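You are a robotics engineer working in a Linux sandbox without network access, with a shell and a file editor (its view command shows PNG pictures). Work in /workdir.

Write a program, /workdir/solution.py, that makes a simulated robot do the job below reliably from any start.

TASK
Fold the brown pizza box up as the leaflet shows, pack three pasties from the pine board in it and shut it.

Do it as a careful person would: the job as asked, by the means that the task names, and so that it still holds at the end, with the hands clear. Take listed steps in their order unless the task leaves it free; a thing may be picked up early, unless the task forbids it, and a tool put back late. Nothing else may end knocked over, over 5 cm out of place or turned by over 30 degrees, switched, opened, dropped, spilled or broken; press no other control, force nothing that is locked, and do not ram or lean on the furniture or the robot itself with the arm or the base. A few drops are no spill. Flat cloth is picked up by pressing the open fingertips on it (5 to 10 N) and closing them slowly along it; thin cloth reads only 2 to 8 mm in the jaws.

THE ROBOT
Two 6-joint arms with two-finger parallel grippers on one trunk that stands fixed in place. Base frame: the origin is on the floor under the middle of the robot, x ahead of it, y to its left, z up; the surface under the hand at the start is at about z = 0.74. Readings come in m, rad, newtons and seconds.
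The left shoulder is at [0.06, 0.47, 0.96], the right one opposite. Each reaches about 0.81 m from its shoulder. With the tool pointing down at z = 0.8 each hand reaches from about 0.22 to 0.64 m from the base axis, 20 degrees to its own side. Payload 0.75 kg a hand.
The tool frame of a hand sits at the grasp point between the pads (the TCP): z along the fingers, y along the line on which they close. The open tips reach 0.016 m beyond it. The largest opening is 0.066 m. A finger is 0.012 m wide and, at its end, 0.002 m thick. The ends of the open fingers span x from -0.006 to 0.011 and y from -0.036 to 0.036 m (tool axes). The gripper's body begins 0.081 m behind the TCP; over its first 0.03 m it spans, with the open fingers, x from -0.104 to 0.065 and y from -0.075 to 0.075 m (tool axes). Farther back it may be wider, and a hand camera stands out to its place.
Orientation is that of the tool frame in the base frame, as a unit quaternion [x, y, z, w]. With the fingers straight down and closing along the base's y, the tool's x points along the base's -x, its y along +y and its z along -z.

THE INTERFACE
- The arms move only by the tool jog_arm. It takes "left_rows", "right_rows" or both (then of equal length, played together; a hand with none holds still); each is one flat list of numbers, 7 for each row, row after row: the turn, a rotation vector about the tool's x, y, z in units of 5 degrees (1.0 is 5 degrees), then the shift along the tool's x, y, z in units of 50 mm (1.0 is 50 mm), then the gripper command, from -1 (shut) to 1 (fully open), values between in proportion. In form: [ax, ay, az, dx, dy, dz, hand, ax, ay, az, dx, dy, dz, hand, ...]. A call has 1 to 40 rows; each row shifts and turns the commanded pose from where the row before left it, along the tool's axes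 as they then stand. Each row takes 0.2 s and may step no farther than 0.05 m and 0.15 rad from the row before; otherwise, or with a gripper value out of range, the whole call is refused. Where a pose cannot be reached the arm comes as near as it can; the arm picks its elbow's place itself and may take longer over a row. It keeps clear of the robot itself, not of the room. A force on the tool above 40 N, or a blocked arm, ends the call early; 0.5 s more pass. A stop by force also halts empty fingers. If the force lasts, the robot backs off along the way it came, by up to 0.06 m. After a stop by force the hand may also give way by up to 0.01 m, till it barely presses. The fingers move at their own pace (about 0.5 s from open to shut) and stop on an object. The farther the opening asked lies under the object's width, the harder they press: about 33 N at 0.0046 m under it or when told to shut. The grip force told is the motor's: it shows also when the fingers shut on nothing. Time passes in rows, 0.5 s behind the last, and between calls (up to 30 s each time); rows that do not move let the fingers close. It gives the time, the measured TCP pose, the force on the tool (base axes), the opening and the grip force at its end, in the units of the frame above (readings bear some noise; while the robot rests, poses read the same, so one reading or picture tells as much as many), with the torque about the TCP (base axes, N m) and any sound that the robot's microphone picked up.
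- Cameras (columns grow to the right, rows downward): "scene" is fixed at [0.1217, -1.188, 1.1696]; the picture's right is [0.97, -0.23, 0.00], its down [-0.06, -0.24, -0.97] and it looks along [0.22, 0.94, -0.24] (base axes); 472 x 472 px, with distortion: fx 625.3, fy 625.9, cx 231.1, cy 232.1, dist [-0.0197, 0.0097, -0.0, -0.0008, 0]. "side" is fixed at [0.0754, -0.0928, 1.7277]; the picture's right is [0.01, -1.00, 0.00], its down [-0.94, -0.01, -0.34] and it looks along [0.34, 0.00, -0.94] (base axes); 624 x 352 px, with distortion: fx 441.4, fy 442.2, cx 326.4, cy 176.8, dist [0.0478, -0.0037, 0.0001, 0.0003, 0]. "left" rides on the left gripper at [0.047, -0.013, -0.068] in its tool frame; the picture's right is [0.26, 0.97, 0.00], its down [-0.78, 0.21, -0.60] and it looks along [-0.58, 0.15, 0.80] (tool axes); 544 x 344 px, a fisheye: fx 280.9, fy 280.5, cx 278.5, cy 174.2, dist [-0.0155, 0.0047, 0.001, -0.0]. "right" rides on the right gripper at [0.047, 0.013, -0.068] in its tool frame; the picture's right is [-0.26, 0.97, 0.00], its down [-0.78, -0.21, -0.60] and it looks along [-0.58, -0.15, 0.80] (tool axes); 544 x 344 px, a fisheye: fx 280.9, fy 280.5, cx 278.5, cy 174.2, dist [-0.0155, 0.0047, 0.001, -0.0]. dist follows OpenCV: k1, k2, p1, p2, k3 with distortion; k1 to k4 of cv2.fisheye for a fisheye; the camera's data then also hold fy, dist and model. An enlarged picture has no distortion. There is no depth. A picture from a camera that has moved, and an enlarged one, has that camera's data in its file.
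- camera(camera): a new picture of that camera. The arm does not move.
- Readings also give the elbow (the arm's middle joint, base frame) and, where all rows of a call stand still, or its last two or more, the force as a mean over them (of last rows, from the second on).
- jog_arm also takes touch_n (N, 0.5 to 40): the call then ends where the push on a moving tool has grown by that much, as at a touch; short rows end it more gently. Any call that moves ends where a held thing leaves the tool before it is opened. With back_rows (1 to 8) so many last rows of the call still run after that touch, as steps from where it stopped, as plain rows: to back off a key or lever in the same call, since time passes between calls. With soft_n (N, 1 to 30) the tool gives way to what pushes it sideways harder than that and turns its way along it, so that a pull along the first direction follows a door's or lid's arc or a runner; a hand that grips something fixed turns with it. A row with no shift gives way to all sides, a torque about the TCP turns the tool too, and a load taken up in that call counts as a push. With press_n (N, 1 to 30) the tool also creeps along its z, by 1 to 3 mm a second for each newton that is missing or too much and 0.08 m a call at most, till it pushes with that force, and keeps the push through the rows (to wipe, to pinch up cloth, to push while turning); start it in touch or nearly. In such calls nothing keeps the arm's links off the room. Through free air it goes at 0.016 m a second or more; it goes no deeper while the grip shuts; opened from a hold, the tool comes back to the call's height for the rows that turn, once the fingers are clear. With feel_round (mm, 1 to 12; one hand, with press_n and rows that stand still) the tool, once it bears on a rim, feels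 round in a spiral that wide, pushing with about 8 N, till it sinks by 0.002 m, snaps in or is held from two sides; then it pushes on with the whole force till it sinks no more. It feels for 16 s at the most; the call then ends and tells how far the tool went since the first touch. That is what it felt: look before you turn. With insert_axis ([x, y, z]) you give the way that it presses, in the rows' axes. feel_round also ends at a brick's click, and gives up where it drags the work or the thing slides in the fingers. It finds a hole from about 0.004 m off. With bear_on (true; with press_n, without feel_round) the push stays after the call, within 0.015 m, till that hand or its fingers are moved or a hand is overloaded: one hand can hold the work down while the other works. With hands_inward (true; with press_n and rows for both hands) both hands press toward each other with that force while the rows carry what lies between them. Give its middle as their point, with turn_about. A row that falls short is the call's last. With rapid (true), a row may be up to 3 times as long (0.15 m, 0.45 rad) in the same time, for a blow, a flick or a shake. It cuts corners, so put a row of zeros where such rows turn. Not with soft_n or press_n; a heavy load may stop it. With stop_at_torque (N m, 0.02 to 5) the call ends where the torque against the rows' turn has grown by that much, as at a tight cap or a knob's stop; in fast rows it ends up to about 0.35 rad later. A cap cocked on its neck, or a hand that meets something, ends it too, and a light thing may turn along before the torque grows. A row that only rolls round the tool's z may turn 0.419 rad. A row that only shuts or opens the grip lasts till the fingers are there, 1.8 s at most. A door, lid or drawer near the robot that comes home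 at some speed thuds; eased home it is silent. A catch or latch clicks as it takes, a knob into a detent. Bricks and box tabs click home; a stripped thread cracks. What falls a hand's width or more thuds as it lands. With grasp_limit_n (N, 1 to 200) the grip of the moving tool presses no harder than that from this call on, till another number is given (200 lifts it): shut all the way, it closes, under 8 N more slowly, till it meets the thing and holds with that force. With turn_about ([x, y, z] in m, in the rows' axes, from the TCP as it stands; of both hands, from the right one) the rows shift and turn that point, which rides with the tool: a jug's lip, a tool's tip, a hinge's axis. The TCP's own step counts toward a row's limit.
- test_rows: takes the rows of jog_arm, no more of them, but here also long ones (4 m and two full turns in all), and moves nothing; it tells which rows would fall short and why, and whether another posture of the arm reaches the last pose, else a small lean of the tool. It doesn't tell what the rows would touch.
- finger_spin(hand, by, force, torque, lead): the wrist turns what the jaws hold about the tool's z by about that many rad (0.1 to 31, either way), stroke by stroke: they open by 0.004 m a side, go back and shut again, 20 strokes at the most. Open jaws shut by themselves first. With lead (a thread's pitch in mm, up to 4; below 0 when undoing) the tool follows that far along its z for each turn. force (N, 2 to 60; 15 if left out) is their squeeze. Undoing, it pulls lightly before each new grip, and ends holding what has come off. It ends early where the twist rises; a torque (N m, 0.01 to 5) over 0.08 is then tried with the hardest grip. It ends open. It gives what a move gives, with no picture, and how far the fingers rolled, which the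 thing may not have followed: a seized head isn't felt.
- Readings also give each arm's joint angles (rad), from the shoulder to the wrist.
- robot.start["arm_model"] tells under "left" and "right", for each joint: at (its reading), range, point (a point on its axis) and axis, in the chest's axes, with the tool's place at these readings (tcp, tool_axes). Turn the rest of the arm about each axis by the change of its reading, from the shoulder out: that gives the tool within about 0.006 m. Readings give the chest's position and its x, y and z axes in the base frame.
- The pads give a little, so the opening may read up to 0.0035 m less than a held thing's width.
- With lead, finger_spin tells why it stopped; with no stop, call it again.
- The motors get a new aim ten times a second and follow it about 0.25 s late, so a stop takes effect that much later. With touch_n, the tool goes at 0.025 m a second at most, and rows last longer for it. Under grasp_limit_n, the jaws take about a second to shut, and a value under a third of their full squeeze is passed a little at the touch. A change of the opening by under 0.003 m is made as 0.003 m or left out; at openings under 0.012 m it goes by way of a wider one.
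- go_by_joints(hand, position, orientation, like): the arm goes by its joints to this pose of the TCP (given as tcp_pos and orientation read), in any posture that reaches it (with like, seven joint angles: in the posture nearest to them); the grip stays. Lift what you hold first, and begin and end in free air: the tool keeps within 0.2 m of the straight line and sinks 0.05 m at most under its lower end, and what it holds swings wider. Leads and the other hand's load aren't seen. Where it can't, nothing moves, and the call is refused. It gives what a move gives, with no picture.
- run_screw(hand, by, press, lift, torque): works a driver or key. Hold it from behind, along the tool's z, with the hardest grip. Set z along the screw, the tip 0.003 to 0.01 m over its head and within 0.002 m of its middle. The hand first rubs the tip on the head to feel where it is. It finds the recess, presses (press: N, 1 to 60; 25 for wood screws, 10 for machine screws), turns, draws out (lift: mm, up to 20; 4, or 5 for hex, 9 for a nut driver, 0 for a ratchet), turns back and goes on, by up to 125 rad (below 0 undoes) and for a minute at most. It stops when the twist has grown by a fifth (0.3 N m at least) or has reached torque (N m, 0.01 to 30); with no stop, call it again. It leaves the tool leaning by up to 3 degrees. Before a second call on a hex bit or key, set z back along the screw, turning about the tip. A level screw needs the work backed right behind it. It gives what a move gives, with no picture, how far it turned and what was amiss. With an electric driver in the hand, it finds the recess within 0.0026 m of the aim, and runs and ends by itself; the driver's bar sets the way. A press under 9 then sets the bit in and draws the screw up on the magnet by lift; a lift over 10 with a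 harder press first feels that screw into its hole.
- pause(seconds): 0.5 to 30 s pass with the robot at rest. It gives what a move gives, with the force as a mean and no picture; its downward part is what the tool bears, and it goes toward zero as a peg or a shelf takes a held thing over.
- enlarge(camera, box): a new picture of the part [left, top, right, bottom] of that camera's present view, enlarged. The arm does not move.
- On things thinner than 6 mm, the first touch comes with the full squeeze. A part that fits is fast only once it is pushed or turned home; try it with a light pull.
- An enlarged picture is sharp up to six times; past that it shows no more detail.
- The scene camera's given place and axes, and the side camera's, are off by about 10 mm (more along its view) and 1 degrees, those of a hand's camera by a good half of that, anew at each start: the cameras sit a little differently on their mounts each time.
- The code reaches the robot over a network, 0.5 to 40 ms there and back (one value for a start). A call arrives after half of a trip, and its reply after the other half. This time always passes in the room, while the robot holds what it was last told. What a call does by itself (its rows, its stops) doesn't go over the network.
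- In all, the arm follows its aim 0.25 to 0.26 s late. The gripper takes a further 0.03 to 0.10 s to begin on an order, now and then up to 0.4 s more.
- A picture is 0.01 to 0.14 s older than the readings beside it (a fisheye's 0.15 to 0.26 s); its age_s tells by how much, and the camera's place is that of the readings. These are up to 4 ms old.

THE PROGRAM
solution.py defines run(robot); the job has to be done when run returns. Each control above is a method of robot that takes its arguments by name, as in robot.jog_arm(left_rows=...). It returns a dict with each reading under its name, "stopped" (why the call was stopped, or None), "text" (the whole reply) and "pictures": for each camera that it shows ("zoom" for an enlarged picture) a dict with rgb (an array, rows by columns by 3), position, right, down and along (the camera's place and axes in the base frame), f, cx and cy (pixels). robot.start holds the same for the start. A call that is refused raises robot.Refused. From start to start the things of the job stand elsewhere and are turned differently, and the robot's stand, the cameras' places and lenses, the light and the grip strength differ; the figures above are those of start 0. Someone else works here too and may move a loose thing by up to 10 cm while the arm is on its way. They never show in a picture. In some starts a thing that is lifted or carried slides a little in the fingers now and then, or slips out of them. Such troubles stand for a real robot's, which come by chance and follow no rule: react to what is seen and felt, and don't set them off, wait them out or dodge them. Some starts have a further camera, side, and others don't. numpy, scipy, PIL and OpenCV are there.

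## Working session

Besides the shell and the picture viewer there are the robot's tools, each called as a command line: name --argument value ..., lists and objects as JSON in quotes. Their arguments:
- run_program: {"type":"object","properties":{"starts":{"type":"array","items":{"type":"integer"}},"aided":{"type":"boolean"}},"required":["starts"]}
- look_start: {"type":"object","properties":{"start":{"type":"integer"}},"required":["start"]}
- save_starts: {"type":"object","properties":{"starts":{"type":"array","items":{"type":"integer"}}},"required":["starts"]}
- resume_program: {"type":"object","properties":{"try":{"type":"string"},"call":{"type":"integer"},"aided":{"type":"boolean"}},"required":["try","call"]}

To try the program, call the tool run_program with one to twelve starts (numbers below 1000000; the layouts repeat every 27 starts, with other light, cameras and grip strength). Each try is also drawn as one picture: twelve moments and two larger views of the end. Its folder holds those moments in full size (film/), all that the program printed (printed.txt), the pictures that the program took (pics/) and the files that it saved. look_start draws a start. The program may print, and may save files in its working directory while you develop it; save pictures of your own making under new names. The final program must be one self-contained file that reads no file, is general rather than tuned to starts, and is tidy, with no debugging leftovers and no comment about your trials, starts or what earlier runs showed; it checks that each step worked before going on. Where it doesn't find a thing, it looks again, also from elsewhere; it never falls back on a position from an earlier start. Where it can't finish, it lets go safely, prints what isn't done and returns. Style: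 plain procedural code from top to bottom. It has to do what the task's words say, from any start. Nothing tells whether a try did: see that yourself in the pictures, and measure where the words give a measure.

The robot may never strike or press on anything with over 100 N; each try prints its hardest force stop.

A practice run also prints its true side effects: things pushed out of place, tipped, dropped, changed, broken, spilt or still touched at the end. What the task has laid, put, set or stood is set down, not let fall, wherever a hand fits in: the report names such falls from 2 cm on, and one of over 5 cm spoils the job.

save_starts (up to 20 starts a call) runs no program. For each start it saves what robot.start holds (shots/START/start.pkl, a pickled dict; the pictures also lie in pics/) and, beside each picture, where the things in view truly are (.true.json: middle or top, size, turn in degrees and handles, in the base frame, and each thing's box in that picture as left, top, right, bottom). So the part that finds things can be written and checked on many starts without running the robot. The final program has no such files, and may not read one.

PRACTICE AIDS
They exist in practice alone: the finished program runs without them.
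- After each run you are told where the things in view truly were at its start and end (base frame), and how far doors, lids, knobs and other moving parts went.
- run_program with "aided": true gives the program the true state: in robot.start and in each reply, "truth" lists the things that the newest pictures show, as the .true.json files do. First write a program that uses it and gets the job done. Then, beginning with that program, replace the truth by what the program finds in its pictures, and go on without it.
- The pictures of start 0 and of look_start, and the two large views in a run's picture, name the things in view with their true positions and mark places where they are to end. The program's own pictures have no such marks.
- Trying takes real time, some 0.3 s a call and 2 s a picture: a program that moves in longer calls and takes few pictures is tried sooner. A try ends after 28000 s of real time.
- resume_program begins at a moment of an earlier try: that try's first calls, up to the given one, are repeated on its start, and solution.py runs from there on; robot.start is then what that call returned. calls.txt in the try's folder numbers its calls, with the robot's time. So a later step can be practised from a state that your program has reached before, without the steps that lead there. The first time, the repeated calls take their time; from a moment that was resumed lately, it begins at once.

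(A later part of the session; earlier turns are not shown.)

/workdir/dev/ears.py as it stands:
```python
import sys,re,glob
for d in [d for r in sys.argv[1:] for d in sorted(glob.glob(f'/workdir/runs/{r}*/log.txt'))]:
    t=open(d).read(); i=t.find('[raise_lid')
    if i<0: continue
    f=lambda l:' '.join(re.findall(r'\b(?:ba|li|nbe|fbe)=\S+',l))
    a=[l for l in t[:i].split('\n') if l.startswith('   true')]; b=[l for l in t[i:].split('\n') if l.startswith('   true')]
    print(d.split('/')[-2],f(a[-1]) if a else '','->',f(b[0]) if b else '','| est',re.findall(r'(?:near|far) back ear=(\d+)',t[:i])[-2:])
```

run_program --starts '[1,14,127,232,236,303,305,307]' --aided true

```text
start 1: the program ran to its end; ended at 745 s after 399 calls; force stops 0; side effects: none; picture: runs/088_start1/film.png
truly, at the start (base frame, m): brown pizza box middle [0.329, -0.002, 0.741], turned -23.0 degrees; pasty middle [0.537, -0.321, 0.764], turned -74.0 degrees; brown pizza box inside top [0.33, -0.001, 0.743], turned -23.0 degrees; pasty middle [0.381, -0.356, 0.764], turned -71.0 degrees; pasty middle [0.459, -0.338, 0.764], turned -82.0 degrees; brown pizza box left side middle [0.223, 0.044, 0.741], turned to 0.0 degrees (shut 90.0, open 0.0); brown pizza box front wall middle [0.281, -0.113, 0.741], turned to -0.0 degrees (shut 90.0, open 0.0); brown pizza box wall top middle [0.27, -0.138, 0.741], turned to -0.0 degrees (shut 90.0, open 0.0); brown pizza box left front ear middle [0.175, -0.069, 0.741], turned to -0.0 degrees (shut 90.0, open 0.0); brown pizza box inner wall middle [0.26, -0.163, 0.741], turned to 0.0 degrees (shut 90.0, open 0.0); brown pizza box right side middle [0.435, -0.048, 0.741], turned to 0.0 degrees (shut 90.0, open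 0.0); brown pizza box back wall middle [0.377, 0.109, 0.741], turned to -0.0 degrees (shut 90.0, open 0.0); brown pizza box left back ear middle [0.271, 0.154, 0.741], turned to 0.0 degrees (shut 90.0, open 0.0); brown pizza box right front ear middle [0.387, -0.16, 0.741], turned to -0.0 degrees (shut 90.0, open 0.0); brown pizza box right back ear middle [0.483, 0.062, 0.741], turned to 0.0 degrees (shut 90.0, open 0.0); pine board middle [0.459, -0.338, 0.746], turned -77.0 degrees
truly, at the end (base frame, m): brown pizza box middle [0.38, -0.05, 0.741], turned 0.0 degrees; pasty middle [0.376, 0.008, 0.755], turned -178.0 degrees; brown pizza box inside top [0.38, -0.048, 0.743], turned 0.0 degrees; pasty middle [0.344, -0.073, 0.755], turned -89.0 degrees; pasty middle [0.412, -0.074, 0.755], turned -89.0 degrees; brown pizza box wall top middle [0.38, -0.143, 0.79], turned to 89.1 degrees (shut 90.0, open 0.0); brown pizza box lid flap middle [0.38, -0.135, 0.771], turned to 87.6 degrees (shut 90.0, open 0.0); brown pizza box front wall middle [0.38, -0.146, 0.766], turned to 89.4 degrees (shut 90.0, open 0.0); brown pizza box inner wall middle [0.38, -0.139, 0.766], turned to 90.1 degrees (shut 90.0, open 0.0); brown pizza box left front ear middle [0.317, -0.143, 0.766], turned to 89.6 degrees (shut 90.0, open 0.0); brown pizza box right front ear middle [0.443, -0.143, 0.766], turned to 89.6 degrees (shut 90.0, open 0.0); brown pizza box lid middle [0.38, -0.043, 0.79], turned to 92.0 degrees (shut 90.0, open 0.0); brown pizza box left lid wing middle [0.293, -0.046, 0.771], turned to 91.3 degrees (shut 90.0, open 0.0); brown pizza box left side middle [0.288, -0.05, 0.766], turned to 89.2 degrees (shut 90.0, open 0.0); brown pizza box right lid wing middle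 [0.465, -0.046, 0.771], turned to 94.6 degrees (shut 90.0, open 0.0); brown pizza box right side middle [0.472, -0.05, 0.766], turned to 89.2 degrees (shut 90.0, open 0.0)
truly, parts that move: brown pizza box left side turns from 90 (shut) to 0 (open) degrees: 0 at the start, 0 to 144 on the way, 89.2 at the end; brown pizza box front wall turns from 90 (shut) to 0 (open) degrees: -0 at the start, -0 to 90.6 on the way, 89.4 at the end; brown pizza box wall top turns from 90 (shut) to 0 (open) degrees: -0 at the start, -0 to 95.4 on the way, 89.1 at the end; brown pizza box left front ear turns from 90 (shut) to 0 (open) degrees: -0 at the start, -21.8 to 158 on the way, 89.6 at the end; brown pizza box inner wall turns from 90 (shut) to 0 (open) degrees: 0 at the start, 0 to 112 on the way, 90.1 at the end; brown pizza box right side turns from 90 (shut) to 0 (open) degrees: 0 at the start, 0 to 139.3 on the way, 89.2 at the end; brown pizza box back wall turns from 90 (shut) to 0 (open) degrees: -0 at the start, -0.1 to 90.5 on the way, 87.7 at the end; brown pizza box left back ear turns from 90 (shut) to 0 (open) degrees: 0 at the start, -21.7 to 168.9 on the way, 89.4 at the end
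The box is folded, packed and shut.
[end: call 399, 745 s]
   true fr=89 ri=89 in=90 ba=88 li=92 fl=88 ne=89 nfe=90 nbe=89 nw=91 fa=89 ffe=90 fbe=89 fw=95 box 380,-50,0 est 380.2,-49.6,0.6

start 14: the program ran to its end; ended at 855 s after 468 calls; force stops 0; side effects: none; picture: runs/088_start14/film.png
truly, at the start (base frame, m): brown pizza box middle [0.333, -0.034, 0.741], turned 9.0 degrees; pasty middle [0.434, -0.317, 0.764], turned -95.0 degrees; brown pizza box inside top [0.333, -0.032, 0.743], turned 9.0 degrees; pasty middle [0.514, -0.316, 0.764], turned -87.0 degrees; pasty middle [0.354, -0.317, 0.764], turned -84.0 degrees; brown pizza box back wall middle [0.315, 0.085, 0.741], turned to -0.0 degrees (shut 90.0, open 0.0); brown pizza box right side middle [0.448, -0.016, 0.741], turned to 0.0 degrees (shut 90.0, open 0.0); brown pizza box right back ear middle [0.429, 0.103, 0.741], turned to 0.0 degrees (shut 90.0, open 0.0); pine board middle [0.434, -0.317, 0.746], turned -90.0 degrees; brown pizza box left side middle [0.219, -0.052, 0.741], turned to 0.0 degrees (shut 90.0, open 0.0); brown pizza box left back ear middle [0.201, 0.067, 0.741], turned to 0.0 degrees (shut 90.0, open 0.0); brown pizza box front wall middle [0.352, -0.153, 0.741], turned to -0.0 degrees (shut 90.0, open 0.0); brown pizza box lid middle [0.297, 0.2, 0.741], turned to 0.0 degrees (shut 90.0, open 0.0); brown pizza box right front ear middle [0.466, -0.137, 0.741], turned to -0.0 degrees (shut 90.0, open 0.0); brown pizza box wall top middle [0.356, -0.18, 0.741], turned to -0.0 degrees (shut 90.0, open 0.0); brown pizza box right lid wing middle [0.401, 0.219, 0.741], turned to 0.0 degrees (shut 90.0, open 0.0)
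truly, at the end (base frame, m): brown pizza box middle [0.381, -0.054, 0.741], turned -2.0 degrees; pasty middle [0.382, 0.001, 0.755], turned 178.0 degrees; brown pizza box inside top [0.381, -0.052, 0.743], turned -2.0 degrees; pasty middle [0.343, -0.08, 0.755], turned -92.0 degrees; pasty middle [0.412, -0.079, 0.755], turned -92.0 degrees; brown pizza box wall top middle [0.378, -0.148, 0.79], turned to 90.1 degrees (shut 90.0, open 0.0); brown pizza box front wall middle [0.378, -0.151, 0.766], turned to 89.4 degrees (shut 90.0, open 0.0); brown pizza box lid flap middle [0.378, -0.139, 0.768], turned to 86.5 degrees (shut 90.0, open 0.0); brown pizza box inner wall middle [0.378, -0.144, 0.766], turned to 89.0 degrees (shut 90.0, open 0.0); brown pizza box left front ear middle [0.315, -0.145, 0.766], turned to 89.6 degrees (shut 90.0, open 0.0); brown pizza box right front ear middle [0.44, -0.149, 0.766], turned to 89.6 degrees (shut 90.0, open 0.0); brown pizza box lid middle [0.381, -0.047, 0.789], turned to 93.1 degrees (shut 90.0, open 0.0); brown pizza box left lid wing middle [0.295, -0.047, 0.77], turned to 93.9 degrees (shut 90.0, open 0.0); brown pizza box left side middle [0.289, -0.051, 0.766], turned to 89.4 degrees (shut 90.0, open 0.0); brown pizza box right lid wing middle [0.466, -0.053, 0.77], turned to 95.4 degrees (shut 90.0, open 0.0); brown pizza box right side middle [0.473, -0.057, 0.766], turned to 89.3 degrees (shut 90.0, open 0.0)
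truly, parts that move: brown pizza box back wall turns from 90 (shut) to 0 (open) degrees: -0 at the start, -0.3 to 90.5 on the way, 87.4 at the end; brown pizza box right side turns from 90 (shut) to 0 (open) degrees: 0 at the start, 0 to 141.7 on the way, 89.3 at the end; brown pizza box right back ear turns from 90 (shut) to 0 (open) degrees: 0 at the start, -14.8 to 171.6 on the way, 89.4 at the end; brown pizza box left side turns from 90 (shut) to 0 (open) degrees: 0 at the start, 0 to 149.4 on the way, 89.4 at the end; brown pizza box left back ear turns from 90 (shut) to 0 (open) degrees: 0 at the start, -39.4 to 169.2 on the way, 89.4 at the end; brown pizza box front wall turns from 90 (shut) to 0 (open) degrees: -0 at the start, -0.4 to 90.5 on the way, 89.4 at the end; brown pizza box lid turns from 90 (shut) to 0 (open) degrees: 0 at the start, -4 to 93.1 on the way, 93.1 at the end; brown pizza box right front ear turns from 90 (shut) to 0 (open) degrees: -0 at the start, -14.9 to 161.8 on the way, 89.6 at the end
The box is folded, packed and shut.
[end: call 468, 855 s]
   true fr=89 ri=90 in=89 ba=87 li=93 fl=86 ne=89 nfe=90 nbe=89 nw=94 fa=89 ffe=90 fbe=89 fw=95 box 381,-54,-2 est 381.2,-55.0,-1.0

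start 127: the program ran to its end; ended at 506 s after 249 calls; force stops 0; side effects: none; picture: runs/088_start127/film.png
truly, at the start (base frame, m): brown pizza box middle [0.432, 0.007, 0.741], turned -12.0 degrees; pasty middle [0.449, -0.332, 0.764], turned -86.0 degrees; brown pizza box inside top [0.432, 0.009, 0.743], turned -12.0 degrees; pasty middle [0.37, -0.345, 0.764], turned -75.0 degrees; pasty middle [0.528, -0.319, 0.764], turned -78.0 degrees; brown pizza box left side middle [0.319, 0.032, 0.741], turned to 0.0 degrees (shut 90.0, open 0.0); brown pizza box left front ear middle [0.293, -0.088, 0.741], turned to -0.0 degrees (shut 90.0, open 0.0); brown pizza box front wall middle [0.407, -0.111, 0.741], turned to -0.0 degrees (shut 90.0, open 0.0); brown pizza box left back ear middle [0.345, 0.149, 0.741], turned to 0.0 degrees (shut 90.0, open 0.0); brown pizza box wall top middle [0.401, -0.137, 0.741], turned to -0.0 degrees (shut 90.0, open 0.0); brown pizza box inner wall middle [0.395, -0.164, 0.741], turned to 0.0 degrees (shut 90.0, open 0.0); brown pizza box back wall middle [0.458, 0.125, 0.741], turned to -0.0 degrees (shut 90.0, open 0.0); pine board middle [0.449, -0.332, 0.746], turned -81.0 degrees; brown pizza box right side middle [0.545, -0.017, 0.741], turned to 0.0 degrees (shut 90.0, open 0.0); brown pizza box right front ear middle [0.519, -0.137, 0.741], turned to -0.0 degrees (shut 90.0, open 0.0); brown pizza box left lid wing middle [0.379, 0.264, 0.741], turned to 0.0 degrees (shut 90.0, open 0.0)
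truly, at the end (base frame, m): brown pizza box middle [0.394, 0.018, 0.741], turned 0.0 degrees; pasty middle [0.449, -0.332, 0.764], turned -86.0 degrees; brown pizza box inside top [0.394, 0.02, 0.743], turned 0.0 degrees; pasty middle [0.37, -0.345, 0.764], turned -75.0 degrees; pasty middle [0.528, -0.319, 0.764], turned -78.0 degrees; brown pizza box lid flap middle [0.394, 0.313, 0.894], turned to -0.5 degrees (shut 90.0, open 0.0); brown pizza box wall top middle [0.394, -0.076, 0.79], turned to 89.4 degrees (shut 90.0, open 0.0); brown pizza box inner wall middle [0.394, -0.072, 0.766], turned to 89.8 degrees (shut 90.0, open 0.0); brown pizza box left side middle [0.302, 0.018, 0.766], turned to 89.2 degrees (shut 90.0, open 0.0); brown pizza box front wall middle [0.394, -0.079, 0.766], turned to 89.4 degrees (shut 90.0, open 0.0); brown pizza box left front ear middle [0.332, -0.076, 0.766], turned to 89.6 degrees (shut 90.0, open 0.0); brown pizza box right side middle [0.486, 0.018, 0.766], turned to 89.2 degrees (shut 90.0, open 0.0); brown pizza box right front ear middle [0.457, -0.076, 0.766], turned to 89.6 degrees (shut 90.0, open 0.0); brown pizza box left back ear middle [0.329, 0.112, 0.766], turned to 87.8 degrees (shut 90.0, open 0.0); brown pizza box right back ear middle [0.459, 0.111, 0.766], turned to 90.2 degrees (shut 90.0, open 0.0); brown pizza box left lid wing middle [0.308, 0.216, 0.844], turned to 94.4 degrees (shut 90.0, open 0.0)
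truly, parts that move: brown pizza box left side turns from 90 (shut) to 0 (open) degrees: 0 at the start, 0 to 146.1 on the way, 89.2 at the end; brown pizza box left front ear turns from 90 (shut) to 0 (open) degrees: -0 at the start, -27.6 to 154.2 on the way, 89.6 at the end; brown pizza box front wall turns from 90 (shut) to 0 (open) degrees: -0 at the start, -0 to 90.5 on the way, 89.4 at the end; brown pizza box left back ear turns from 90 (shut) to 0 (open) degrees: 0 at the start, -27.5 to 166 on the way, 87.8 at the end; brown pizza box wall top turns from 90 (shut) to 0 (open) degrees: -0 at the start, -0 to 97.8 on the way, 89.4 at the end; brown pizza box inner wall turns from 90 (shut) to 0 (open) degrees: 0 at the start, 0 to 108.9 on the way, 89.8 at the end; brown pizza box back wall turns from 90 (shut) to 0 (open) degrees: -0 at the start, -0.2 to 50 on the way, 38 at the end; brown pizza box right side turns from 90 (shut) to 0 (open) degrees: 0 at the start, 0 to 140.6 on the way, 89.2 at the end
Stopped, because the near wing does not fold. Not done: fold the wings and the flap; pack the pasties; shut the box
[end: call 249, 506 s]
   true fr=89 ri=89 in=90 ba=38 ne=89 nfe=90 nbe=88 nw=94 fa=89 ffe=90 fbe=90 fw=128 box 394,18,0 est 403.9,19.2,-0.4

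start 232: the program ran to its end; ended at 721 s after 388 calls; force stops 0; side effects: none; picture: runs/088_start232/film.png
truly, at the start (base frame, m): brown pizza box middle [0.376, 0.008, 0.741], turned -22.0 degrees; pasty middle [0.373, -0.308, 0.764], turned -85.0 degrees; brown pizza box inside top [0.377, 0.01, 0.743], turned -22.0 degrees; pasty middle [0.533, -0.311, 0.764], turned -88.0 degrees; pasty middle [0.453, -0.31, 0.764], turned -96.0 degrees; brown pizza box left side middle [0.269, 0.052, 0.741], turned to 0.0 degrees (shut 90.0, open 0.0); brown pizza box left front ear middle [0.223, -0.062, 0.741], turned to -0.0 degrees (shut 90.0, open 0.0); brown pizza box front wall middle [0.331, -0.104, 0.741], turned to -0.0 degrees (shut 90.0, open 0.0); brown pizza box wall top middle [0.32, -0.129, 0.741], turned to -0.0 degrees (shut 90.0, open 0.0); brown pizza box inner wall middle [0.31, -0.154, 0.741], turned to 0.0 degrees (shut 90.0, open 0.0); brown pizza box left back ear middle [0.314, 0.163, 0.741], turned to 0.0 degrees (shut 90.0, open 0.0); brown pizza box back wall middle [0.421, 0.12, 0.741], turned to -0.0 degrees (shut 90.0, open 0.0); brown pizza box right side middle [0.483, -0.035, 0.741], turned to 0.0 degrees (shut 90.0, open 0.0); brown pizza box right front ear middle [0.437, -0.149, 0.741], turned to -0.0 degrees (shut 90.0, open 0.0); pine board middle [0.453, -0.31, 0.746], turned -91.0 degrees; brown pizza box right back ear middle [0.528, 0.076, 0.741], turned to 0.0 degrees (shut 90.0, open 0.0)
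truly, at the end (base frame, m): brown pizza box middle [0.378, -0.053, 0.741], turned -1.0 degrees; pasty middle [0.379, 0.004, 0.755], turned 179.0 degrees; brown pizza box inside top [0.378, -0.051, 0.743], turned -1.0 degrees; pasty middle [0.343, -0.079, 0.755], turned -90.0 degrees; pasty middle [0.411, -0.076, 0.755], turned -90.0 degrees; brown pizza box wall top middle [0.377, -0.146, 0.79], turned to 89.5 degrees (shut 90.0, open 0.0); brown pizza box front wall middle [0.377, -0.15, 0.766], turned to 89.4 degrees (shut 90.0, open 0.0); brown pizza box inner wall middle [0.377, -0.142, 0.766], turned to 89.7 degrees (shut 90.0, open 0.0); brown pizza box lid flap middle [0.377, -0.138, 0.767], turned to 86.3 degrees (shut 90.0, open 0.0); brown pizza box left front ear middle [0.314, -0.145, 0.766], turned to 89.6 degrees (shut 90.0, open 0.0); brown pizza box right front ear middle [0.439, -0.147, 0.766], turned to 89.6 degrees (shut 90.0, open 0.0); brown pizza box lid middle [0.378, -0.046, 0.788], turned to 93.4 degrees (shut 90.0, open 0.0); brown pizza box left lid wing middle [0.293, -0.048, 0.769], turned to 95.2 degrees (shut 90.0, open 0.0); brown pizza box left side middle [0.286, -0.052, 0.766], turned to 89.4 degrees (shut 90.0, open 0.0); brown pizza box right lid wing middle [0.463, -0.05, 0.769], turned to 95.2 degrees (shut 90.0, open 0.0); brown pizza box right side middle [0.47, -0.054, 0.766], turned to 89.4 degrees (shut 90.0, open 0.0)
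truly, parts that move: brown pizza box left side turns from 90 (shut) to 0 (open) degrees: 0 at the start, 0 to 146.1 on the way, 89.4 at the end; brown pizza box left front ear turns from 90 (shut) to 0 (open) degrees: -0 at the start, -27.7 to 157.6 on the way, 89.6 at the end; brown pizza box front wall turns from 90 (shut) to 0 (open) degrees: -0 at the start, -0 to 90.5 on the way, 89.4 at the end; brown pizza box wall top turns from 90 (shut) to 0 (open) degrees: -0 at the start, -0 to 97.1 on the way, 89.5 at the end; brown pizza box inner wall turns from 90 (shut) to 0 (open) degrees: 0 at the start, 0 to 109 on the way, 89.7 at the end; brown pizza box left back ear turns from 90 (shut) to 0 (open) degrees: 0 at the start, -27.9 to 169.2 on the way, 89.4 at the end; brown pizza box back wall turns from 90 (shut) to 0 (open) degrees: -0 at the start, -0.3 to 90.6 on the way, 87.5 at the end; brown pizza box right side turns from 90 (shut) to 0 (open) degrees: 0 at the start, 0 to 142.7 on the way, 89.4 at the end
The box is folded, packed and shut.
[end: call 388, 721 s]
   true fr=89 ri=90 in=90 ba=88 li=93 fl=86 ne=89 nfe=90 nbe=89 nw=95 fa=89 ffe=90 fbe=89 fw=95 box 378,-53,-1 est 378.3,-51.4,-0.8

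start 236: the program ran to its end; ended at 694 s after 373 calls; force stops 0; side effects: none; picture: runs/088_start236/film.png
truly, at the start (base frame, m): brown pizza box middle [0.4, 0.013, 0.741], turned -13.0 degrees; pasty middle [0.313, -0.337, 0.764], turned -82.0 degrees; brown pizza box inside top [0.4, 0.015, 0.743], turned -13.0 degrees; pasty middle [0.393, -0.335, 0.764], turned -93.0 degrees; pasty middle [0.473, -0.333, 0.764], turned -85.0 degrees; brown pizza box left side middle [0.287, 0.039, 0.741], turned to 0.0 degrees (shut 90.0, open 0.0); brown pizza box left front ear middle [0.26, -0.081, 0.741], turned to -0.0 degrees (shut 90.0, open 0.0); brown pizza box front wall middle [0.373, -0.105, 0.741], turned to -0.0 degrees (shut 90.0, open 0.0); brown pizza box wall top middle [0.367, -0.131, 0.741], turned to -0.0 degrees (shut 90.0, open 0.0); brown pizza box inner wall middle [0.361, -0.158, 0.741], turned to 0.0 degrees (shut 90.0, open 0.0); brown pizza box left back ear middle [0.314, 0.156, 0.741], turned to 0.0 degrees (shut 90.0, open 0.0); pine board middle [0.393, -0.335, 0.746], turned -88.0 degrees; brown pizza box back wall middle [0.426, 0.131, 0.741], turned to -0.0 degrees (shut 90.0, open 0.0); brown pizza box right side middle [0.513, -0.012, 0.741], turned to 0.0 degrees (shut 90.0, open 0.0); brown pizza box right front ear middle [0.485, -0.132, 0.741], turned to -0.0 degrees (shut 90.0, open 0.0); brown pizza box right back ear middle [0.539, 0.105, 0.741], turned to 0.0 degrees (shut 90.0, open 0.0)
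truly, at the end (base frame, m): brown pizza box middle [0.379, -0.059, 0.741], turned -2.0 degrees; pasty middle [0.378, -0.004, 0.755], turned 177.0 degrees; brown pizza box inside top [0.379, -0.058, 0.743], turned -2.0 degrees; pasty middle [0.342, -0.084, 0.755], turned -93.0 degrees; pasty middle [0.409, -0.087, 0.755], turned -92.0 degrees; brown pizza box wall top middle [0.375, -0.153, 0.79], turned to 89.8 degrees (shut 90.0, open 0.0); brown pizza box front wall middle [0.375, -0.156, 0.766], turned to 89.4 degrees (shut 90.0, open 0.0); brown pizza box inner wall middle [0.375, -0.149, 0.766], turned to 89.4 degrees (shut 90.0, open 0.0); brown pizza box lid flap middle [0.375, -0.144, 0.764], turned to 85.6 degrees (shut 90.0, open 0.0); brown pizza box left front ear middle [0.313, -0.15, 0.766], turned to 89.6 degrees (shut 90.0, open 0.0); brown pizza box right front ear middle [0.438, -0.155, 0.766], turned to 89.6 degrees (shut 90.0, open 0.0); brown pizza box lid middle [0.379, -0.052, 0.787], turned to 94.2 degrees (shut 90.0, open 0.0); brown pizza box left lid wing middle [0.293, -0.052, 0.768], turned to 94.8 degrees (shut 90.0, open 0.0); brown pizza box left side middle [0.287, -0.056, 0.766], turned to 89.5 degrees (shut 90.0, open 0.0); brown pizza box right lid wing middle [0.464, -0.058, 0.768], turned to 95.1 degrees (shut 90.0, open 0.0); brown pizza box right side middle [0.47, -0.063, 0.766], turned to 89.5 degrees (shut 90.0, open 0.0)
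truly, parts that move: brown pizza box left side turns from 90 (shut) to 0 (open) degrees: 0 at the start, 0 to 146.7 on the way, 89.5 at the end; brown pizza box left front ear turns from 90 (shut) to 0 (open) degrees: -0 at the start, -27.9 to 154.2 on the way, 89.6 at the end; brown pizza box front wall turns from 90 (shut) to 0 (open) degrees: -0 at the start, -0 to 90.6 on the way, 89.4 at the end; brown pizza box wall top turns from 90 (shut) to 0 (open) degrees: -0 at the start, -0 to 98 on the way, 89.8 at the end; brown pizza box inner wall turns from 90 (shut) to 0 (open) degrees: 0 at the start, 0 to 109.4 on the way, 89.4 at the end; brown pizza box left back ear turns from 90 (shut) to 0 (open) degrees: 0 at the start, -27.9 to 168.2 on the way, 89.5 at the end; brown pizza box back wall turns from 90 (shut) to 0 (open) degrees: -0 at the start, -0.6 to 90.5 on the way, 87.5 at the end; brown pizza box right side turns from 90 (shut) to 0 (open) degrees: 0 at the start, 0 to 141.7 on the way, 89.5 at the end
The box is folded, packed and shut.
[end: call 373, 694 s]
   true fr=89 ri=90 in=89 ba=88 li=94 fl=86 ne=90 nfe=90 nbe=90 nw=95 fa=90 ffe=90 fbe=90 fw=95 box 379,-59,-2 est 379.9,-64.5,-1.9

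start 303: the program ran to its end; ended at 725 s after 386 calls; force stops 0; side effects: none; picture: runs/088_start303/film.png
truly, at the start (base frame, m): brown pizza box middle [0.399, 0.026, 0.741], turned -18.0 degrees; pasty middle [0.357, -0.295, 0.764], turned -86.0 degrees; brown pizza box inside top [0.399, 0.028, 0.743], turned -18.0 degrees; pasty middle [0.516, -0.301, 0.764], turned -89.0 degrees; pasty middle [0.436, -0.298, 0.764], turned -97.0 degrees; pine board middle [0.436, -0.298, 0.746], turned -92.0 degrees; brown pizza box left side middle [0.289, 0.063, 0.741], turned to 0.0 degrees (shut 90.0, open 0.0); brown pizza box inner wall middle [0.344, -0.14, 0.741], turned to 0.0 degrees (shut 90.0, open 0.0); brown pizza box left front ear middle [0.251, -0.054, 0.741], turned to -0.0 degrees (shut 90.0, open 0.0); brown pizza box right front ear middle [0.47, -0.126, 0.741], turned to -0.0 degrees (shut 90.0, open 0.0); brown pizza box wall top middle [0.352, -0.114, 0.741], turned to -0.0 degrees (shut 90.0, open 0.0); brown pizza box front wall middle [0.361, -0.088, 0.741], turned to -0.0 degrees (shut 90.0, open 0.0); brown pizza box left back ear middle [0.327, 0.177, 0.741], turned to 0.0 degrees (shut 90.0, open 0.0); brown pizza box back wall middle [0.437, 0.141, 0.741], turned to -0.0 degrees (shut 90.0, open 0.0); brown pizza box right side middle [0.509, -0.01, 0.741], turned to 0.0 degrees (shut 90.0, open 0.0); brown pizza box left lid wing middle [0.374, 0.287, 0.741], turned to 0.0 degrees (shut 90.0, open 0.0)
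truly, at the end (base frame, m): brown pizza box middle [0.373, -0.051, 0.741], turned -1.0 degrees; pasty middle [0.373, 0.003, 0.755], turned -179.0 degrees; brown pizza box inside top [0.373, -0.049, 0.743], turned -1.0 degrees; pasty middle [0.34, -0.075, 0.755], turned -90.0 degrees; pasty middle [0.406, -0.077, 0.755], turned -91.0 degrees; brown pizza box wall top middle [0.372, -0.145, 0.79], turned to 89.9 degrees (shut 90.0, open 0.0); brown pizza box lid flap middle [0.372, -0.136, 0.771], turned to 87.2 degrees (shut 90.0, open 0.0); brown pizza box front wall middle [0.372, -0.148, 0.766], turned to 89.4 degrees (shut 90.0, open 0.0); brown pizza box inner wall middle [0.372, -0.141, 0.766], turned to 89.2 degrees (shut 90.0, open 0.0); brown pizza box left front ear middle [0.31, -0.144, 0.766], turned to 89.6 degrees (shut 90.0, open 0.0); brown pizza box right front ear middle [0.435, -0.145, 0.766], turned to 89.6 degrees (shut 90.0, open 0.0); brown pizza box lid middle [0.373, -0.044, 0.79], turned to 92.4 degrees (shut 90.0, open 0.0); brown pizza box left lid wing middle [0.288, -0.046, 0.771], turned to 95.4 degrees (shut 90.0, open 0.0); brown pizza box left side middle [0.281, -0.05, 0.766], turned to 89.2 degrees (shut 90.0, open 0.0); pine board middle [0.435, -0.298, 0.746], turned -92.0 degrees; brown pizza box right lid wing middle [0.458, -0.048, 0.771], turned to 95.2 degrees (shut 90.0, open 0.0)
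truly, parts that move: brown pizza box left side turns from 90 (shut) to 0 (open) degrees: 0 at the start, 0 to 146.9 on the way, 89.2 at the end; brown pizza box inner wall turns from 90 (shut) to 0 (open) degrees: 0 at the start, 0 to 112.7 on the way, 89.2 at the end; brown pizza box left front ear turns from 90 (shut) to 0 (open) degrees: -0 at the start, -28.3 to 158.7 on the way, 89.6 at the end; brown pizza box right front ear turns from 90 (shut) to 0 (open) degrees: -0 at the start, -15.9 to 160.6 on the way, 89.6 at the end; brown pizza box wall top turns from 90 (shut) to 0 (open) degrees: -0 at the start, -0 to 97 on the way, 89.9 at the end; brown pizza box front wall turns from 90 (shut) to 0 (open) degrees: -0 at the start, -0 to 90.5 on the way, 89.4 at the end; brown pizza box left back ear turns from 90 (shut) to 0 (open) degrees: 0 at the start, -28.6 to 168.3 on the way, 89.4 at the end; brown pizza box back wall turns from 90 (shut) to 0 (open) degrees: -0 at the start, -0.3 to 90.5 on the way, 87.4 at the end
The box is folded, packed and shut.
[end: call 386, 725 s]
   true fr=89 ri=90 in=89 ba=87 li=92 fl=87 ne=89 nfe=90 nbe=89 nw=95 fa=89 ffe=90 fbe=89 fw=95 box 373,-51,-1 est 378.5,-53.7,-0.7

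start 305: the program ran to its end; ended at 796 s after 442 calls; force stops 1, the hardest at 40 N; side effects: none; picture: runs/088_start305/film.png
truly, at the start (base frame, m): brown pizza box middle [0.404, 0.031, 0.741], turned 1.0 degrees; pasty middle [0.43, -0.31, 0.764], turned -107.0 degrees; brown pizza box inside top [0.404, 0.033, 0.743], turned 1.0 degrees; pasty middle [0.508, -0.326, 0.764], turned -99.0 degrees; pasty middle [0.352, -0.294, 0.764], turned -96.0 degrees; brown pizza box left side middle [0.289, 0.029, 0.741], turned to 0.0 degrees (shut 90.0, open 0.0); brown pizza box left back ear middle [0.287, 0.149, 0.741], turned to 0.0 degrees (shut 90.0, open 0.0); brown pizza box back wall middle [0.402, 0.152, 0.741], turned to -0.0 degrees (shut 90.0, open 0.0); pine board middle [0.43, -0.31, 0.746], turned -102.0 degrees; brown pizza box front wall middle [0.406, -0.09, 0.741], turned to -0.0 degrees (shut 90.0, open 0.0); brown pizza box left front ear middle [0.291, -0.093, 0.741], turned to -0.0 degrees (shut 90.0, open 0.0); brown pizza box right side middle [0.52, 0.033, 0.741], turned to 0.0 degrees (shut 90.0, open 0.0); brown pizza box wall top middle [0.407, -0.117, 0.741], turned to -0.0 degrees (shut 90.0, open 0.0); brown pizza box right back ear middle [0.518, 0.153, 0.741], turned to 0.0 degrees (shut 90.0, open 0.0); brown pizza box inner wall middle [0.407, -0.144, 0.741], turned to 0.0 degrees (shut 90.0, open 0.0); brown pizza box lid middle [0.4, 0.267, 0.741], turned to 0.0 degrees (shut 90.0, open 0.0)
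truly, at the end (base frame, m): brown pizza box middle [0.372, -0.053, 0.741], turned -1.0 degrees; pasty middle [0.369, 0.002, 0.755], turned 179.0 degrees; brown pizza box inside top [0.372, -0.051, 0.743], turned -1.0 degrees; pasty middle [0.339, -0.077, 0.755], turned -92.0 degrees; pasty middle [0.403, -0.081, 0.755], turned -90.0 degrees; brown pizza box wall top middle [0.37, -0.146, 0.79], turned to 89.6 degrees (shut 90.0, open 0.0); brown pizza box lid flap middle [0.37, -0.138, 0.771], turned to 87.2 degrees (shut 90.0, open 0.0); brown pizza box front wall middle [0.37, -0.149, 0.766], turned to 89.4 degrees (shut 90.0, open 0.0); brown pizza box inner wall middle [0.37, -0.142, 0.766], turned to 89.5 degrees (shut 90.0, open 0.0); brown pizza box left front ear middle [0.308, -0.145, 0.766], turned to 89.6 degrees (shut 90.0, open 0.0); brown pizza box right front ear middle [0.433, -0.147, 0.766], turned to 89.6 degrees (shut 90.0, open 0.0); brown pizza box lid middle [0.372, -0.046, 0.79], turned to 92.4 degrees (shut 90.0, open 0.0); brown pizza box left lid wing middle [0.286, -0.047, 0.771], turned to 92.5 degrees (shut 90.0, open 0.0); brown pizza box left side middle [0.28, -0.051, 0.766], turned to 89.2 degrees (shut 90.0, open 0.0); brown pizza box right lid wing middle [0.457, -0.05, 0.771], turned to 94.7 degrees (shut 90.0, open 0.0); pine board middle [0.428, -0.31, 0.746], turned -102.0 degrees
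truly, parts that move: brown pizza box left side turns from 90 (shut) to 0 (open) degrees: 0 at the start, 0 to 147.6 on the way, 89.2 at the end; brown pizza box left back ear turns from 90 (shut) to 0 (open) degrees: 0 at the start, -31.8 to 165.8 on the way, 89.4 at the end; brown pizza box back wall turns from 90 (shut) to 0 (open) degrees: -0 at the start, -0.2 to 90.5 on the way, 87.4 at the end; brown pizza box front wall turns from 90 (shut) to 0 (open) degrees: -0 at the start, -0 to 90.5 on the way, 89.4 at the end; brown pizza box left front ear turns from 90 (shut) to 0 (open) degrees: -0 at the start, -27.8 to 153.9 on the way, 89.6 at the end; brown pizza box right side turns from 90 (shut) to 0 (open) degrees: 0 at the start, 0 to 139.8 on the way, 89.2 at the end; brown pizza box wall top turns from 90 (shut) to 0 (open) degrees: -0 at the start, -0 to 96.4 on the way, 89.6 at the end; brown pizza box right back ear turns from 90 (shut) to 0 (open) degrees: 0 at the start, -10.9 to 172 on the way, 89.4 at the end
The box is folded, packed and shut.
[end: call 442, 796 s]
   true fr=89 ri=90 in=90 ba=87 li=92 fl=87 ne=89 nfe=90 nbe=89 nw=92 fa=89 ffe=90 fbe=89 fw=95 box 372,-53,-1 est 376.9,-54.0,-1.0

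start 307: the program ran to its end; ended at 736 s after 395 calls; force stops 0; side effects: none; picture: runs/088_start307/film.png
truly, at the start (base frame, m): brown pizza box middle [0.374, -0.042, 0.741], turned -24.0 degrees; pasty middle [0.289, -0.34, 0.764], turned -81.0 degrees; brown pizza box inside top [0.375, -0.04, 0.743], turned -24.0 degrees; pasty middle [0.449, -0.333, 0.764], turned -84.0 degrees; pasty middle [0.369, -0.336, 0.764], turned -92.0 degrees; brown pizza box left side middle [0.268, 0.005, 0.741], turned to 0.0 degrees (shut 90.0, open 0.0); brown pizza box left front ear middle [0.219, -0.107, 0.741], turned to -0.0 degrees (shut 90.0, open 0.0); brown pizza box front wall middle [0.325, -0.152, 0.741], turned to -0.0 degrees (shut 90.0, open 0.0); brown pizza box wall top middle [0.314, -0.177, 0.741], turned to -0.0 degrees (shut 90.0, open 0.0); brown pizza box inner wall middle [0.303, -0.202, 0.741], turned to 0.0 degrees (shut 90.0, open 0.0); brown pizza box left back ear middle [0.317, 0.115, 0.741], turned to 0.0 degrees (shut 90.0, open 0.0); brown pizza box back wall middle [0.423, 0.069, 0.741], turned to -0.0 degrees (shut 90.0, open 0.0); brown pizza box right side middle [0.48, -0.089, 0.741], turned to 0.0 degrees (shut 90.0, open 0.0); brown pizza box right front ear middle [0.43, -0.201, 0.741], turned to -0.0 degrees (shut 90.0, open 0.0); pine board middle [0.369, -0.336, 0.746], turned -87.0 degrees; brown pizza box right back ear middle [0.528, 0.021, 0.741], turned to 0.0 degrees (shut 90.0, open 0.0)
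truly, at the end (base frame, m): brown pizza box middle [0.373, -0.053, 0.741], turned -1.0 degrees; pasty middle [0.374, 0.003, 0.755], turned 180.0 degrees; brown pizza box inside top [0.373, -0.052, 0.743], turned -1.0 degrees; pasty middle [0.34, -0.079, 0.755], turned -92.0 degrees; pasty middle [0.406, -0.081, 0.755], turned -92.0 degrees; brown pizza box wall top middle [0.371, -0.147, 0.79], turned to 90.0 degrees (shut 90.0, open 0.0); brown pizza box front wall middle [0.371, -0.15, 0.766], turned to 89.4 degrees (shut 90.0, open 0.0); brown pizza box lid flap middle [0.371, -0.139, 0.769], turned to 86.7 degrees (shut 90.0, open 0.0); brown pizza box inner wall middle [0.371, -0.143, 0.766], turned to 89.1 degrees (shut 90.0, open 0.0); brown pizza box left front ear middle [0.309, -0.145, 0.766], turned to 89.6 degrees (shut 90.0, open 0.0); brown pizza box right front ear middle [0.434, -0.148, 0.766], turned to 89.6 degrees (shut 90.0, open 0.0); brown pizza box lid middle [0.374, -0.046, 0.789], turned to 93.0 degrees (shut 90.0, open 0.0); brown pizza box left lid wing middle [0.288, -0.048, 0.77], turned to 94.4 degrees (shut 90.0, open 0.0); brown pizza box left side middle [0.282, -0.051, 0.766], turned to 89.3 degrees (shut 90.0, open 0.0); brown pizza box right lid wing middle [0.459, -0.051, 0.77], turned to 94.7 degrees (shut 90.0, open 0.0); brown pizza box right side middle [0.465, -0.055, 0.766], turned to 89.3 degrees (shut 90.0, open 0.0)
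truly, parts that move: brown pizza box left side turns from 90 (shut) to 0 (open) degrees: 0 at the start, 0 to 146.4 on the way, 89.3 at the end; brown pizza box left front ear turns from 90 (shut) to 0 (open) degrees: -0 at the start, -27.7 to 152.2 on the way, 89.6 at the end; brown pizza box front wall turns from 90 (shut) to 0 (open) degrees: -0 at the start, -0 to 90.6 on the way, 89.4 at the end; brown pizza box wall top turns from 90 (shut) to 0 (open) degrees: -0 at the start, -0 to 97.5 on the way, 90 at the end; brown pizza box inner wall turns from 90 (shut) to 0 (open) degrees: 0 at the start, 0 to 108.7 on the way, 89.1 at the end; brown pizza box left back ear turns from 90 (shut) to 0 (open) degrees: 0 at the start, -27.9 to 166.3 on the way, 89.4 at the end; brown pizza box back wall turns from 90 (shut) to 0 (open) degrees: -0 at the start, -0.1 to 90.5 on the way, 87.4 at the end; brown pizza box right side turns from 90 (shut) to 0 (open) degrees: 0 at the start, 0 to 142.3 on the way, 89.3 at the end
The box is folded, packed and shut.
[end: call 395, 736 s]
   true fr=89 ri=90 in=89 ba=87 li=93 fl=87 ne=89 nfe=90 nbe=89 nw=94 fa=89 ffe=90 fbe=89 fw=95 box 373,-53,-1 est 373.3,-55.8,-0.7
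```

```bash
cd /workdir; python dev/an.py 088 | cut -c1-200; python dev/ears.py 088; tail -32 runs/088_start127/log.txt | cut -c1-200
```

```text
== 088_start1 repeats {}
   lock_front#13  163 stopped in row 8 (right hand): the held thing left the tool; the commanded pose is now the measured o
   max err 6 at press_rim#14; ['ne=85 nfe=85 nbe=90 fa=82 ffe=85 fbe=88'] fr=89 ri=89 in=90 ba=88 li=92 fl=88 ne=89 
== 088_start14 repeats {'close_front': 2, 'lock_front': 2, 'carry_pasty': 4}
   lock_front#15  193 stopped in row 8 (right hand): the held thing left the tool; the commanded pose is now the measured o
   carry_pasty#28  401 stopped in row 6 (right hand): the held thing left the tool; the commanded pose is now the measured o
   carry_pasty#28 carry_pasty: stopped in row 6 (right hand): the held thing left the tool; the commanded pose is now the measured one
   max err 3 at press_rim#16; ['ne=88 nfe=83 nbe=90 fa=84 ffe=86 fbe=91'] fr=89 ri=90 in=89 ba=87 li=93 fl=86 ne=89 
== 088_start127 repeats {'squeeze_wing-1': 3}
   squeeze_wing-1#20 squeeze_wing: the near wing is not in the jaws
   squeeze_wing-1#21 squeeze_wing: the near wing is not in the jaws
   squeeze_wing-1#22 squeeze_wing: the near wing is not in the jaws
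   squeeze_wing-1#22 Stopped, because the near wing does not fold. Not done: fold the wings and the flap; pack the pasties; shut the box
   max err 12 at press_rim#14; ['ne=87 nfe=82 nbe=88 fa=83 ffe=85 fbe=91'] fr=89 ri=89 in=90 ba=38 ne=89 nfe=90 nbe=8
== 088_start232 repeats {}
   max err 5 at carry_pasty#24; ['ne=87 nfe=84 nbe=90 fa=84 ffe=84 fbe=91'] fr=89 ri=90 in=90 ba=88 li=93 fl=86 ne=89 
== 088_start236 repeats {}
   max err 6 at tuck_flap#29; ['ne=87 nfe=84 nbe=90 fa=84 ffe=84 fbe=90'] fr=89 ri=90 in=89 ba=88 li=94 fl=86 ne=90 
== 088_start303 repeats {}
   squeeze_wing-1#20  214 stopped in row 19 (left hand): the held thing left the tool; the commanded pose is now the measured o
   max err 8 at press_rim#14; ['ne=87 nfe=86 nbe=90 fa=84 ffe=84 fbe=91'] fr=89 ri=90 in=89 ba=87 li=92 fl=87 ne=89 
== 088_start305 repeats {'carry_pasty': 4}
   sweep_wall-19#3  44 stopped in row 20 (left hand): the force on the tool passed its limit at 40 N (the readings are from a
   sweep_wall-19#3 sweep_wall: stopped in row 20 (left hand): the force on the tool passed its limit at 40 N (the readings are from after the stop); the commanded pose i
   lock_front#14  173 stopped in row 8 (right hand): the held thing left the tool; the commanded pose is now the measured o
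   carry_pasty#26  333 stopped in row 5 (right hand): the held thing left the tool; the commanded pose is now the measured o
   carry_pasty#26 carry_pasty: stopped in row 5 (right hand): the held thing left the tool; the commanded pose is now the measured one
   max err 8 at fold_back#16; ['ne=88 nfe=83 nbe=89 fa=83 ffe=85 fbe=91'] fr=89 ri=90 in=90 ba=87 li=92 fl=87 ne=89 
== 088_start307 repeats {'prise_wall-1': 2}
   lock_front#14  165 stopped in row 8 (right hand): the held thing left the tool; the commanded pose is now the measured o
   lock_front#14  166 stopped in row 1 (right hand): the held thing left the tool; the commanded pose is now the measured o
   max err 5 at press_rim#15; ['ne=87 nfe=81 nbe=89 fa=84 ffe=87 fbe=89'] fr=89 ri=90 in=89 ba=87 li=93 fl=87 ne=89 
088_start1 nbe=90 fbe=88 -> ba=37 nbe=90 fbe=88 | est ['89', '89']
088_start127 nbe=88 fbe=90 -> ba=36 nbe=88 fbe=90 | est ['89', '89']
088_start14 nbe=90 fbe=90 -> ba=37 nbe=90 fbe=90 | est ['89', '89']
088_start232 nbe=90 fbe=91 -> ba=36 nbe=90 fbe=91 | est ['89', '88']
088_start236 nbe=90 fbe=90 -> ba=36 nbe=90 fbe=90 | est ['89', '88']
088_start303 nbe=90 fbe=90 -> ba=37 nbe=90 fbe=90 | est ['89', '89']
088_start305 nbe=89 fbe=91 -> ba=36 nbe=89 fbe=91 | est ['89', '89']
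088_start307 nbe=89 fbe=89 -> ba=36 nbe=89 fbe=89 | est ['89', '88']
     est 176  [(156, 12), (221, 0)]
[raise_lid#16: call 176, 333 s]
   grip the near side wall 2.0
   true fr=89 ri=89 in=90 ba=36 ne=89 nfe=90 nbe=88 fa=89 ffe=90 fbe=90 box 396,23,0 est 403.3,21.7,-0.8
     est 189  back=36 [(183, 3), (73, 3), (183, 3), (73, 3)]
[fold_wings_and_flap#17: call 189, 372 s]
[roll_wing-1#18: call 189, 372 s]
   grip the near wing 2.0
   grip the near wing 2.0
   true fr=89 ri=89 in=90 ba=37 ne=89 nfe=90 nbe=88 nw=126 fa=89 ffe=90 fbe=90 box 398,25,-1 est 404.7,23.1,-1.3
     est 198  near wing=68 [(185, 2), (75, 3)]
[roll_wing1#19: call 198, 398 s]
   grip the far wing 2.0
   grip the far wing 2.0
   true fr=89 ri=89 in=90 ba=37 ne=89 nfe=90 nbe=88 nw=126 fa=89 ffe=90 fbe=90 fw=128 box 396,27,1 est 404.0,26.3,0.1
     est 207  far wing=69 [(186, 1), (73, 2)]
[squeeze_wing-1#20: call 207, 423 s]
squeeze_wing: the near wing is not in the jaws
   true fr=89 ri=89 in=90 ba=38 ne=89 nfe=90 nbe=88 nw=94 fa=89 ffe=90 fbe=90 fw=128 box 396,23,0 est 404.7,24.3,0.0
     est 219  near wing=92 [(191, 0), (93, 4), (191, 0), (93, 4)]
[squeeze_wing-1#21: call 219, 448 s]
squeeze_wing: the near wing is not in the jaws
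   true fr=89 ri=89 in=90 ba=38 ne=89 nfe=90 nbe=88 nw=94 fa=89 ffe=90 fbe=90 fw=128 box 395,21,0 est 404.7,22.3,-0.0
     est 231  near wing=92 [(189, 0), (90, 4), (189, 0), (90, 4)]
[squeeze_wing-1#22: call 231, 473 s]
squeeze_wing: the near wing is not in the jaws
   true fr=89 ri=89 in=90 ba=38 ne=89 nfe=90 nbe=88 nw=94 fa=89 ffe=90 fbe=90 fw=128 box 394,18,0 est 403.9,19.2,-0.4
     est 243  near wing=92 [(189, 0), (94, 4), (189, 0), (94, 4)]
Stopped, because the near wing does not fold. Not done: fold the wings and the flap; pack the pasties; shut the box
[end: call 249, 506 s]
   true fr=89 ri=89 in=90 ba=38 ne=89 nfe=90 nbe=88 nw=94 fa=89 ffe=90 fbe=90 fw=128 box 394,18,0 est 403.9,19.2,-0.4
[(449, -332, 764, -86, 0), (370, -345, 764, -75, 0), (528, -319, 764, -78, 0)]
```

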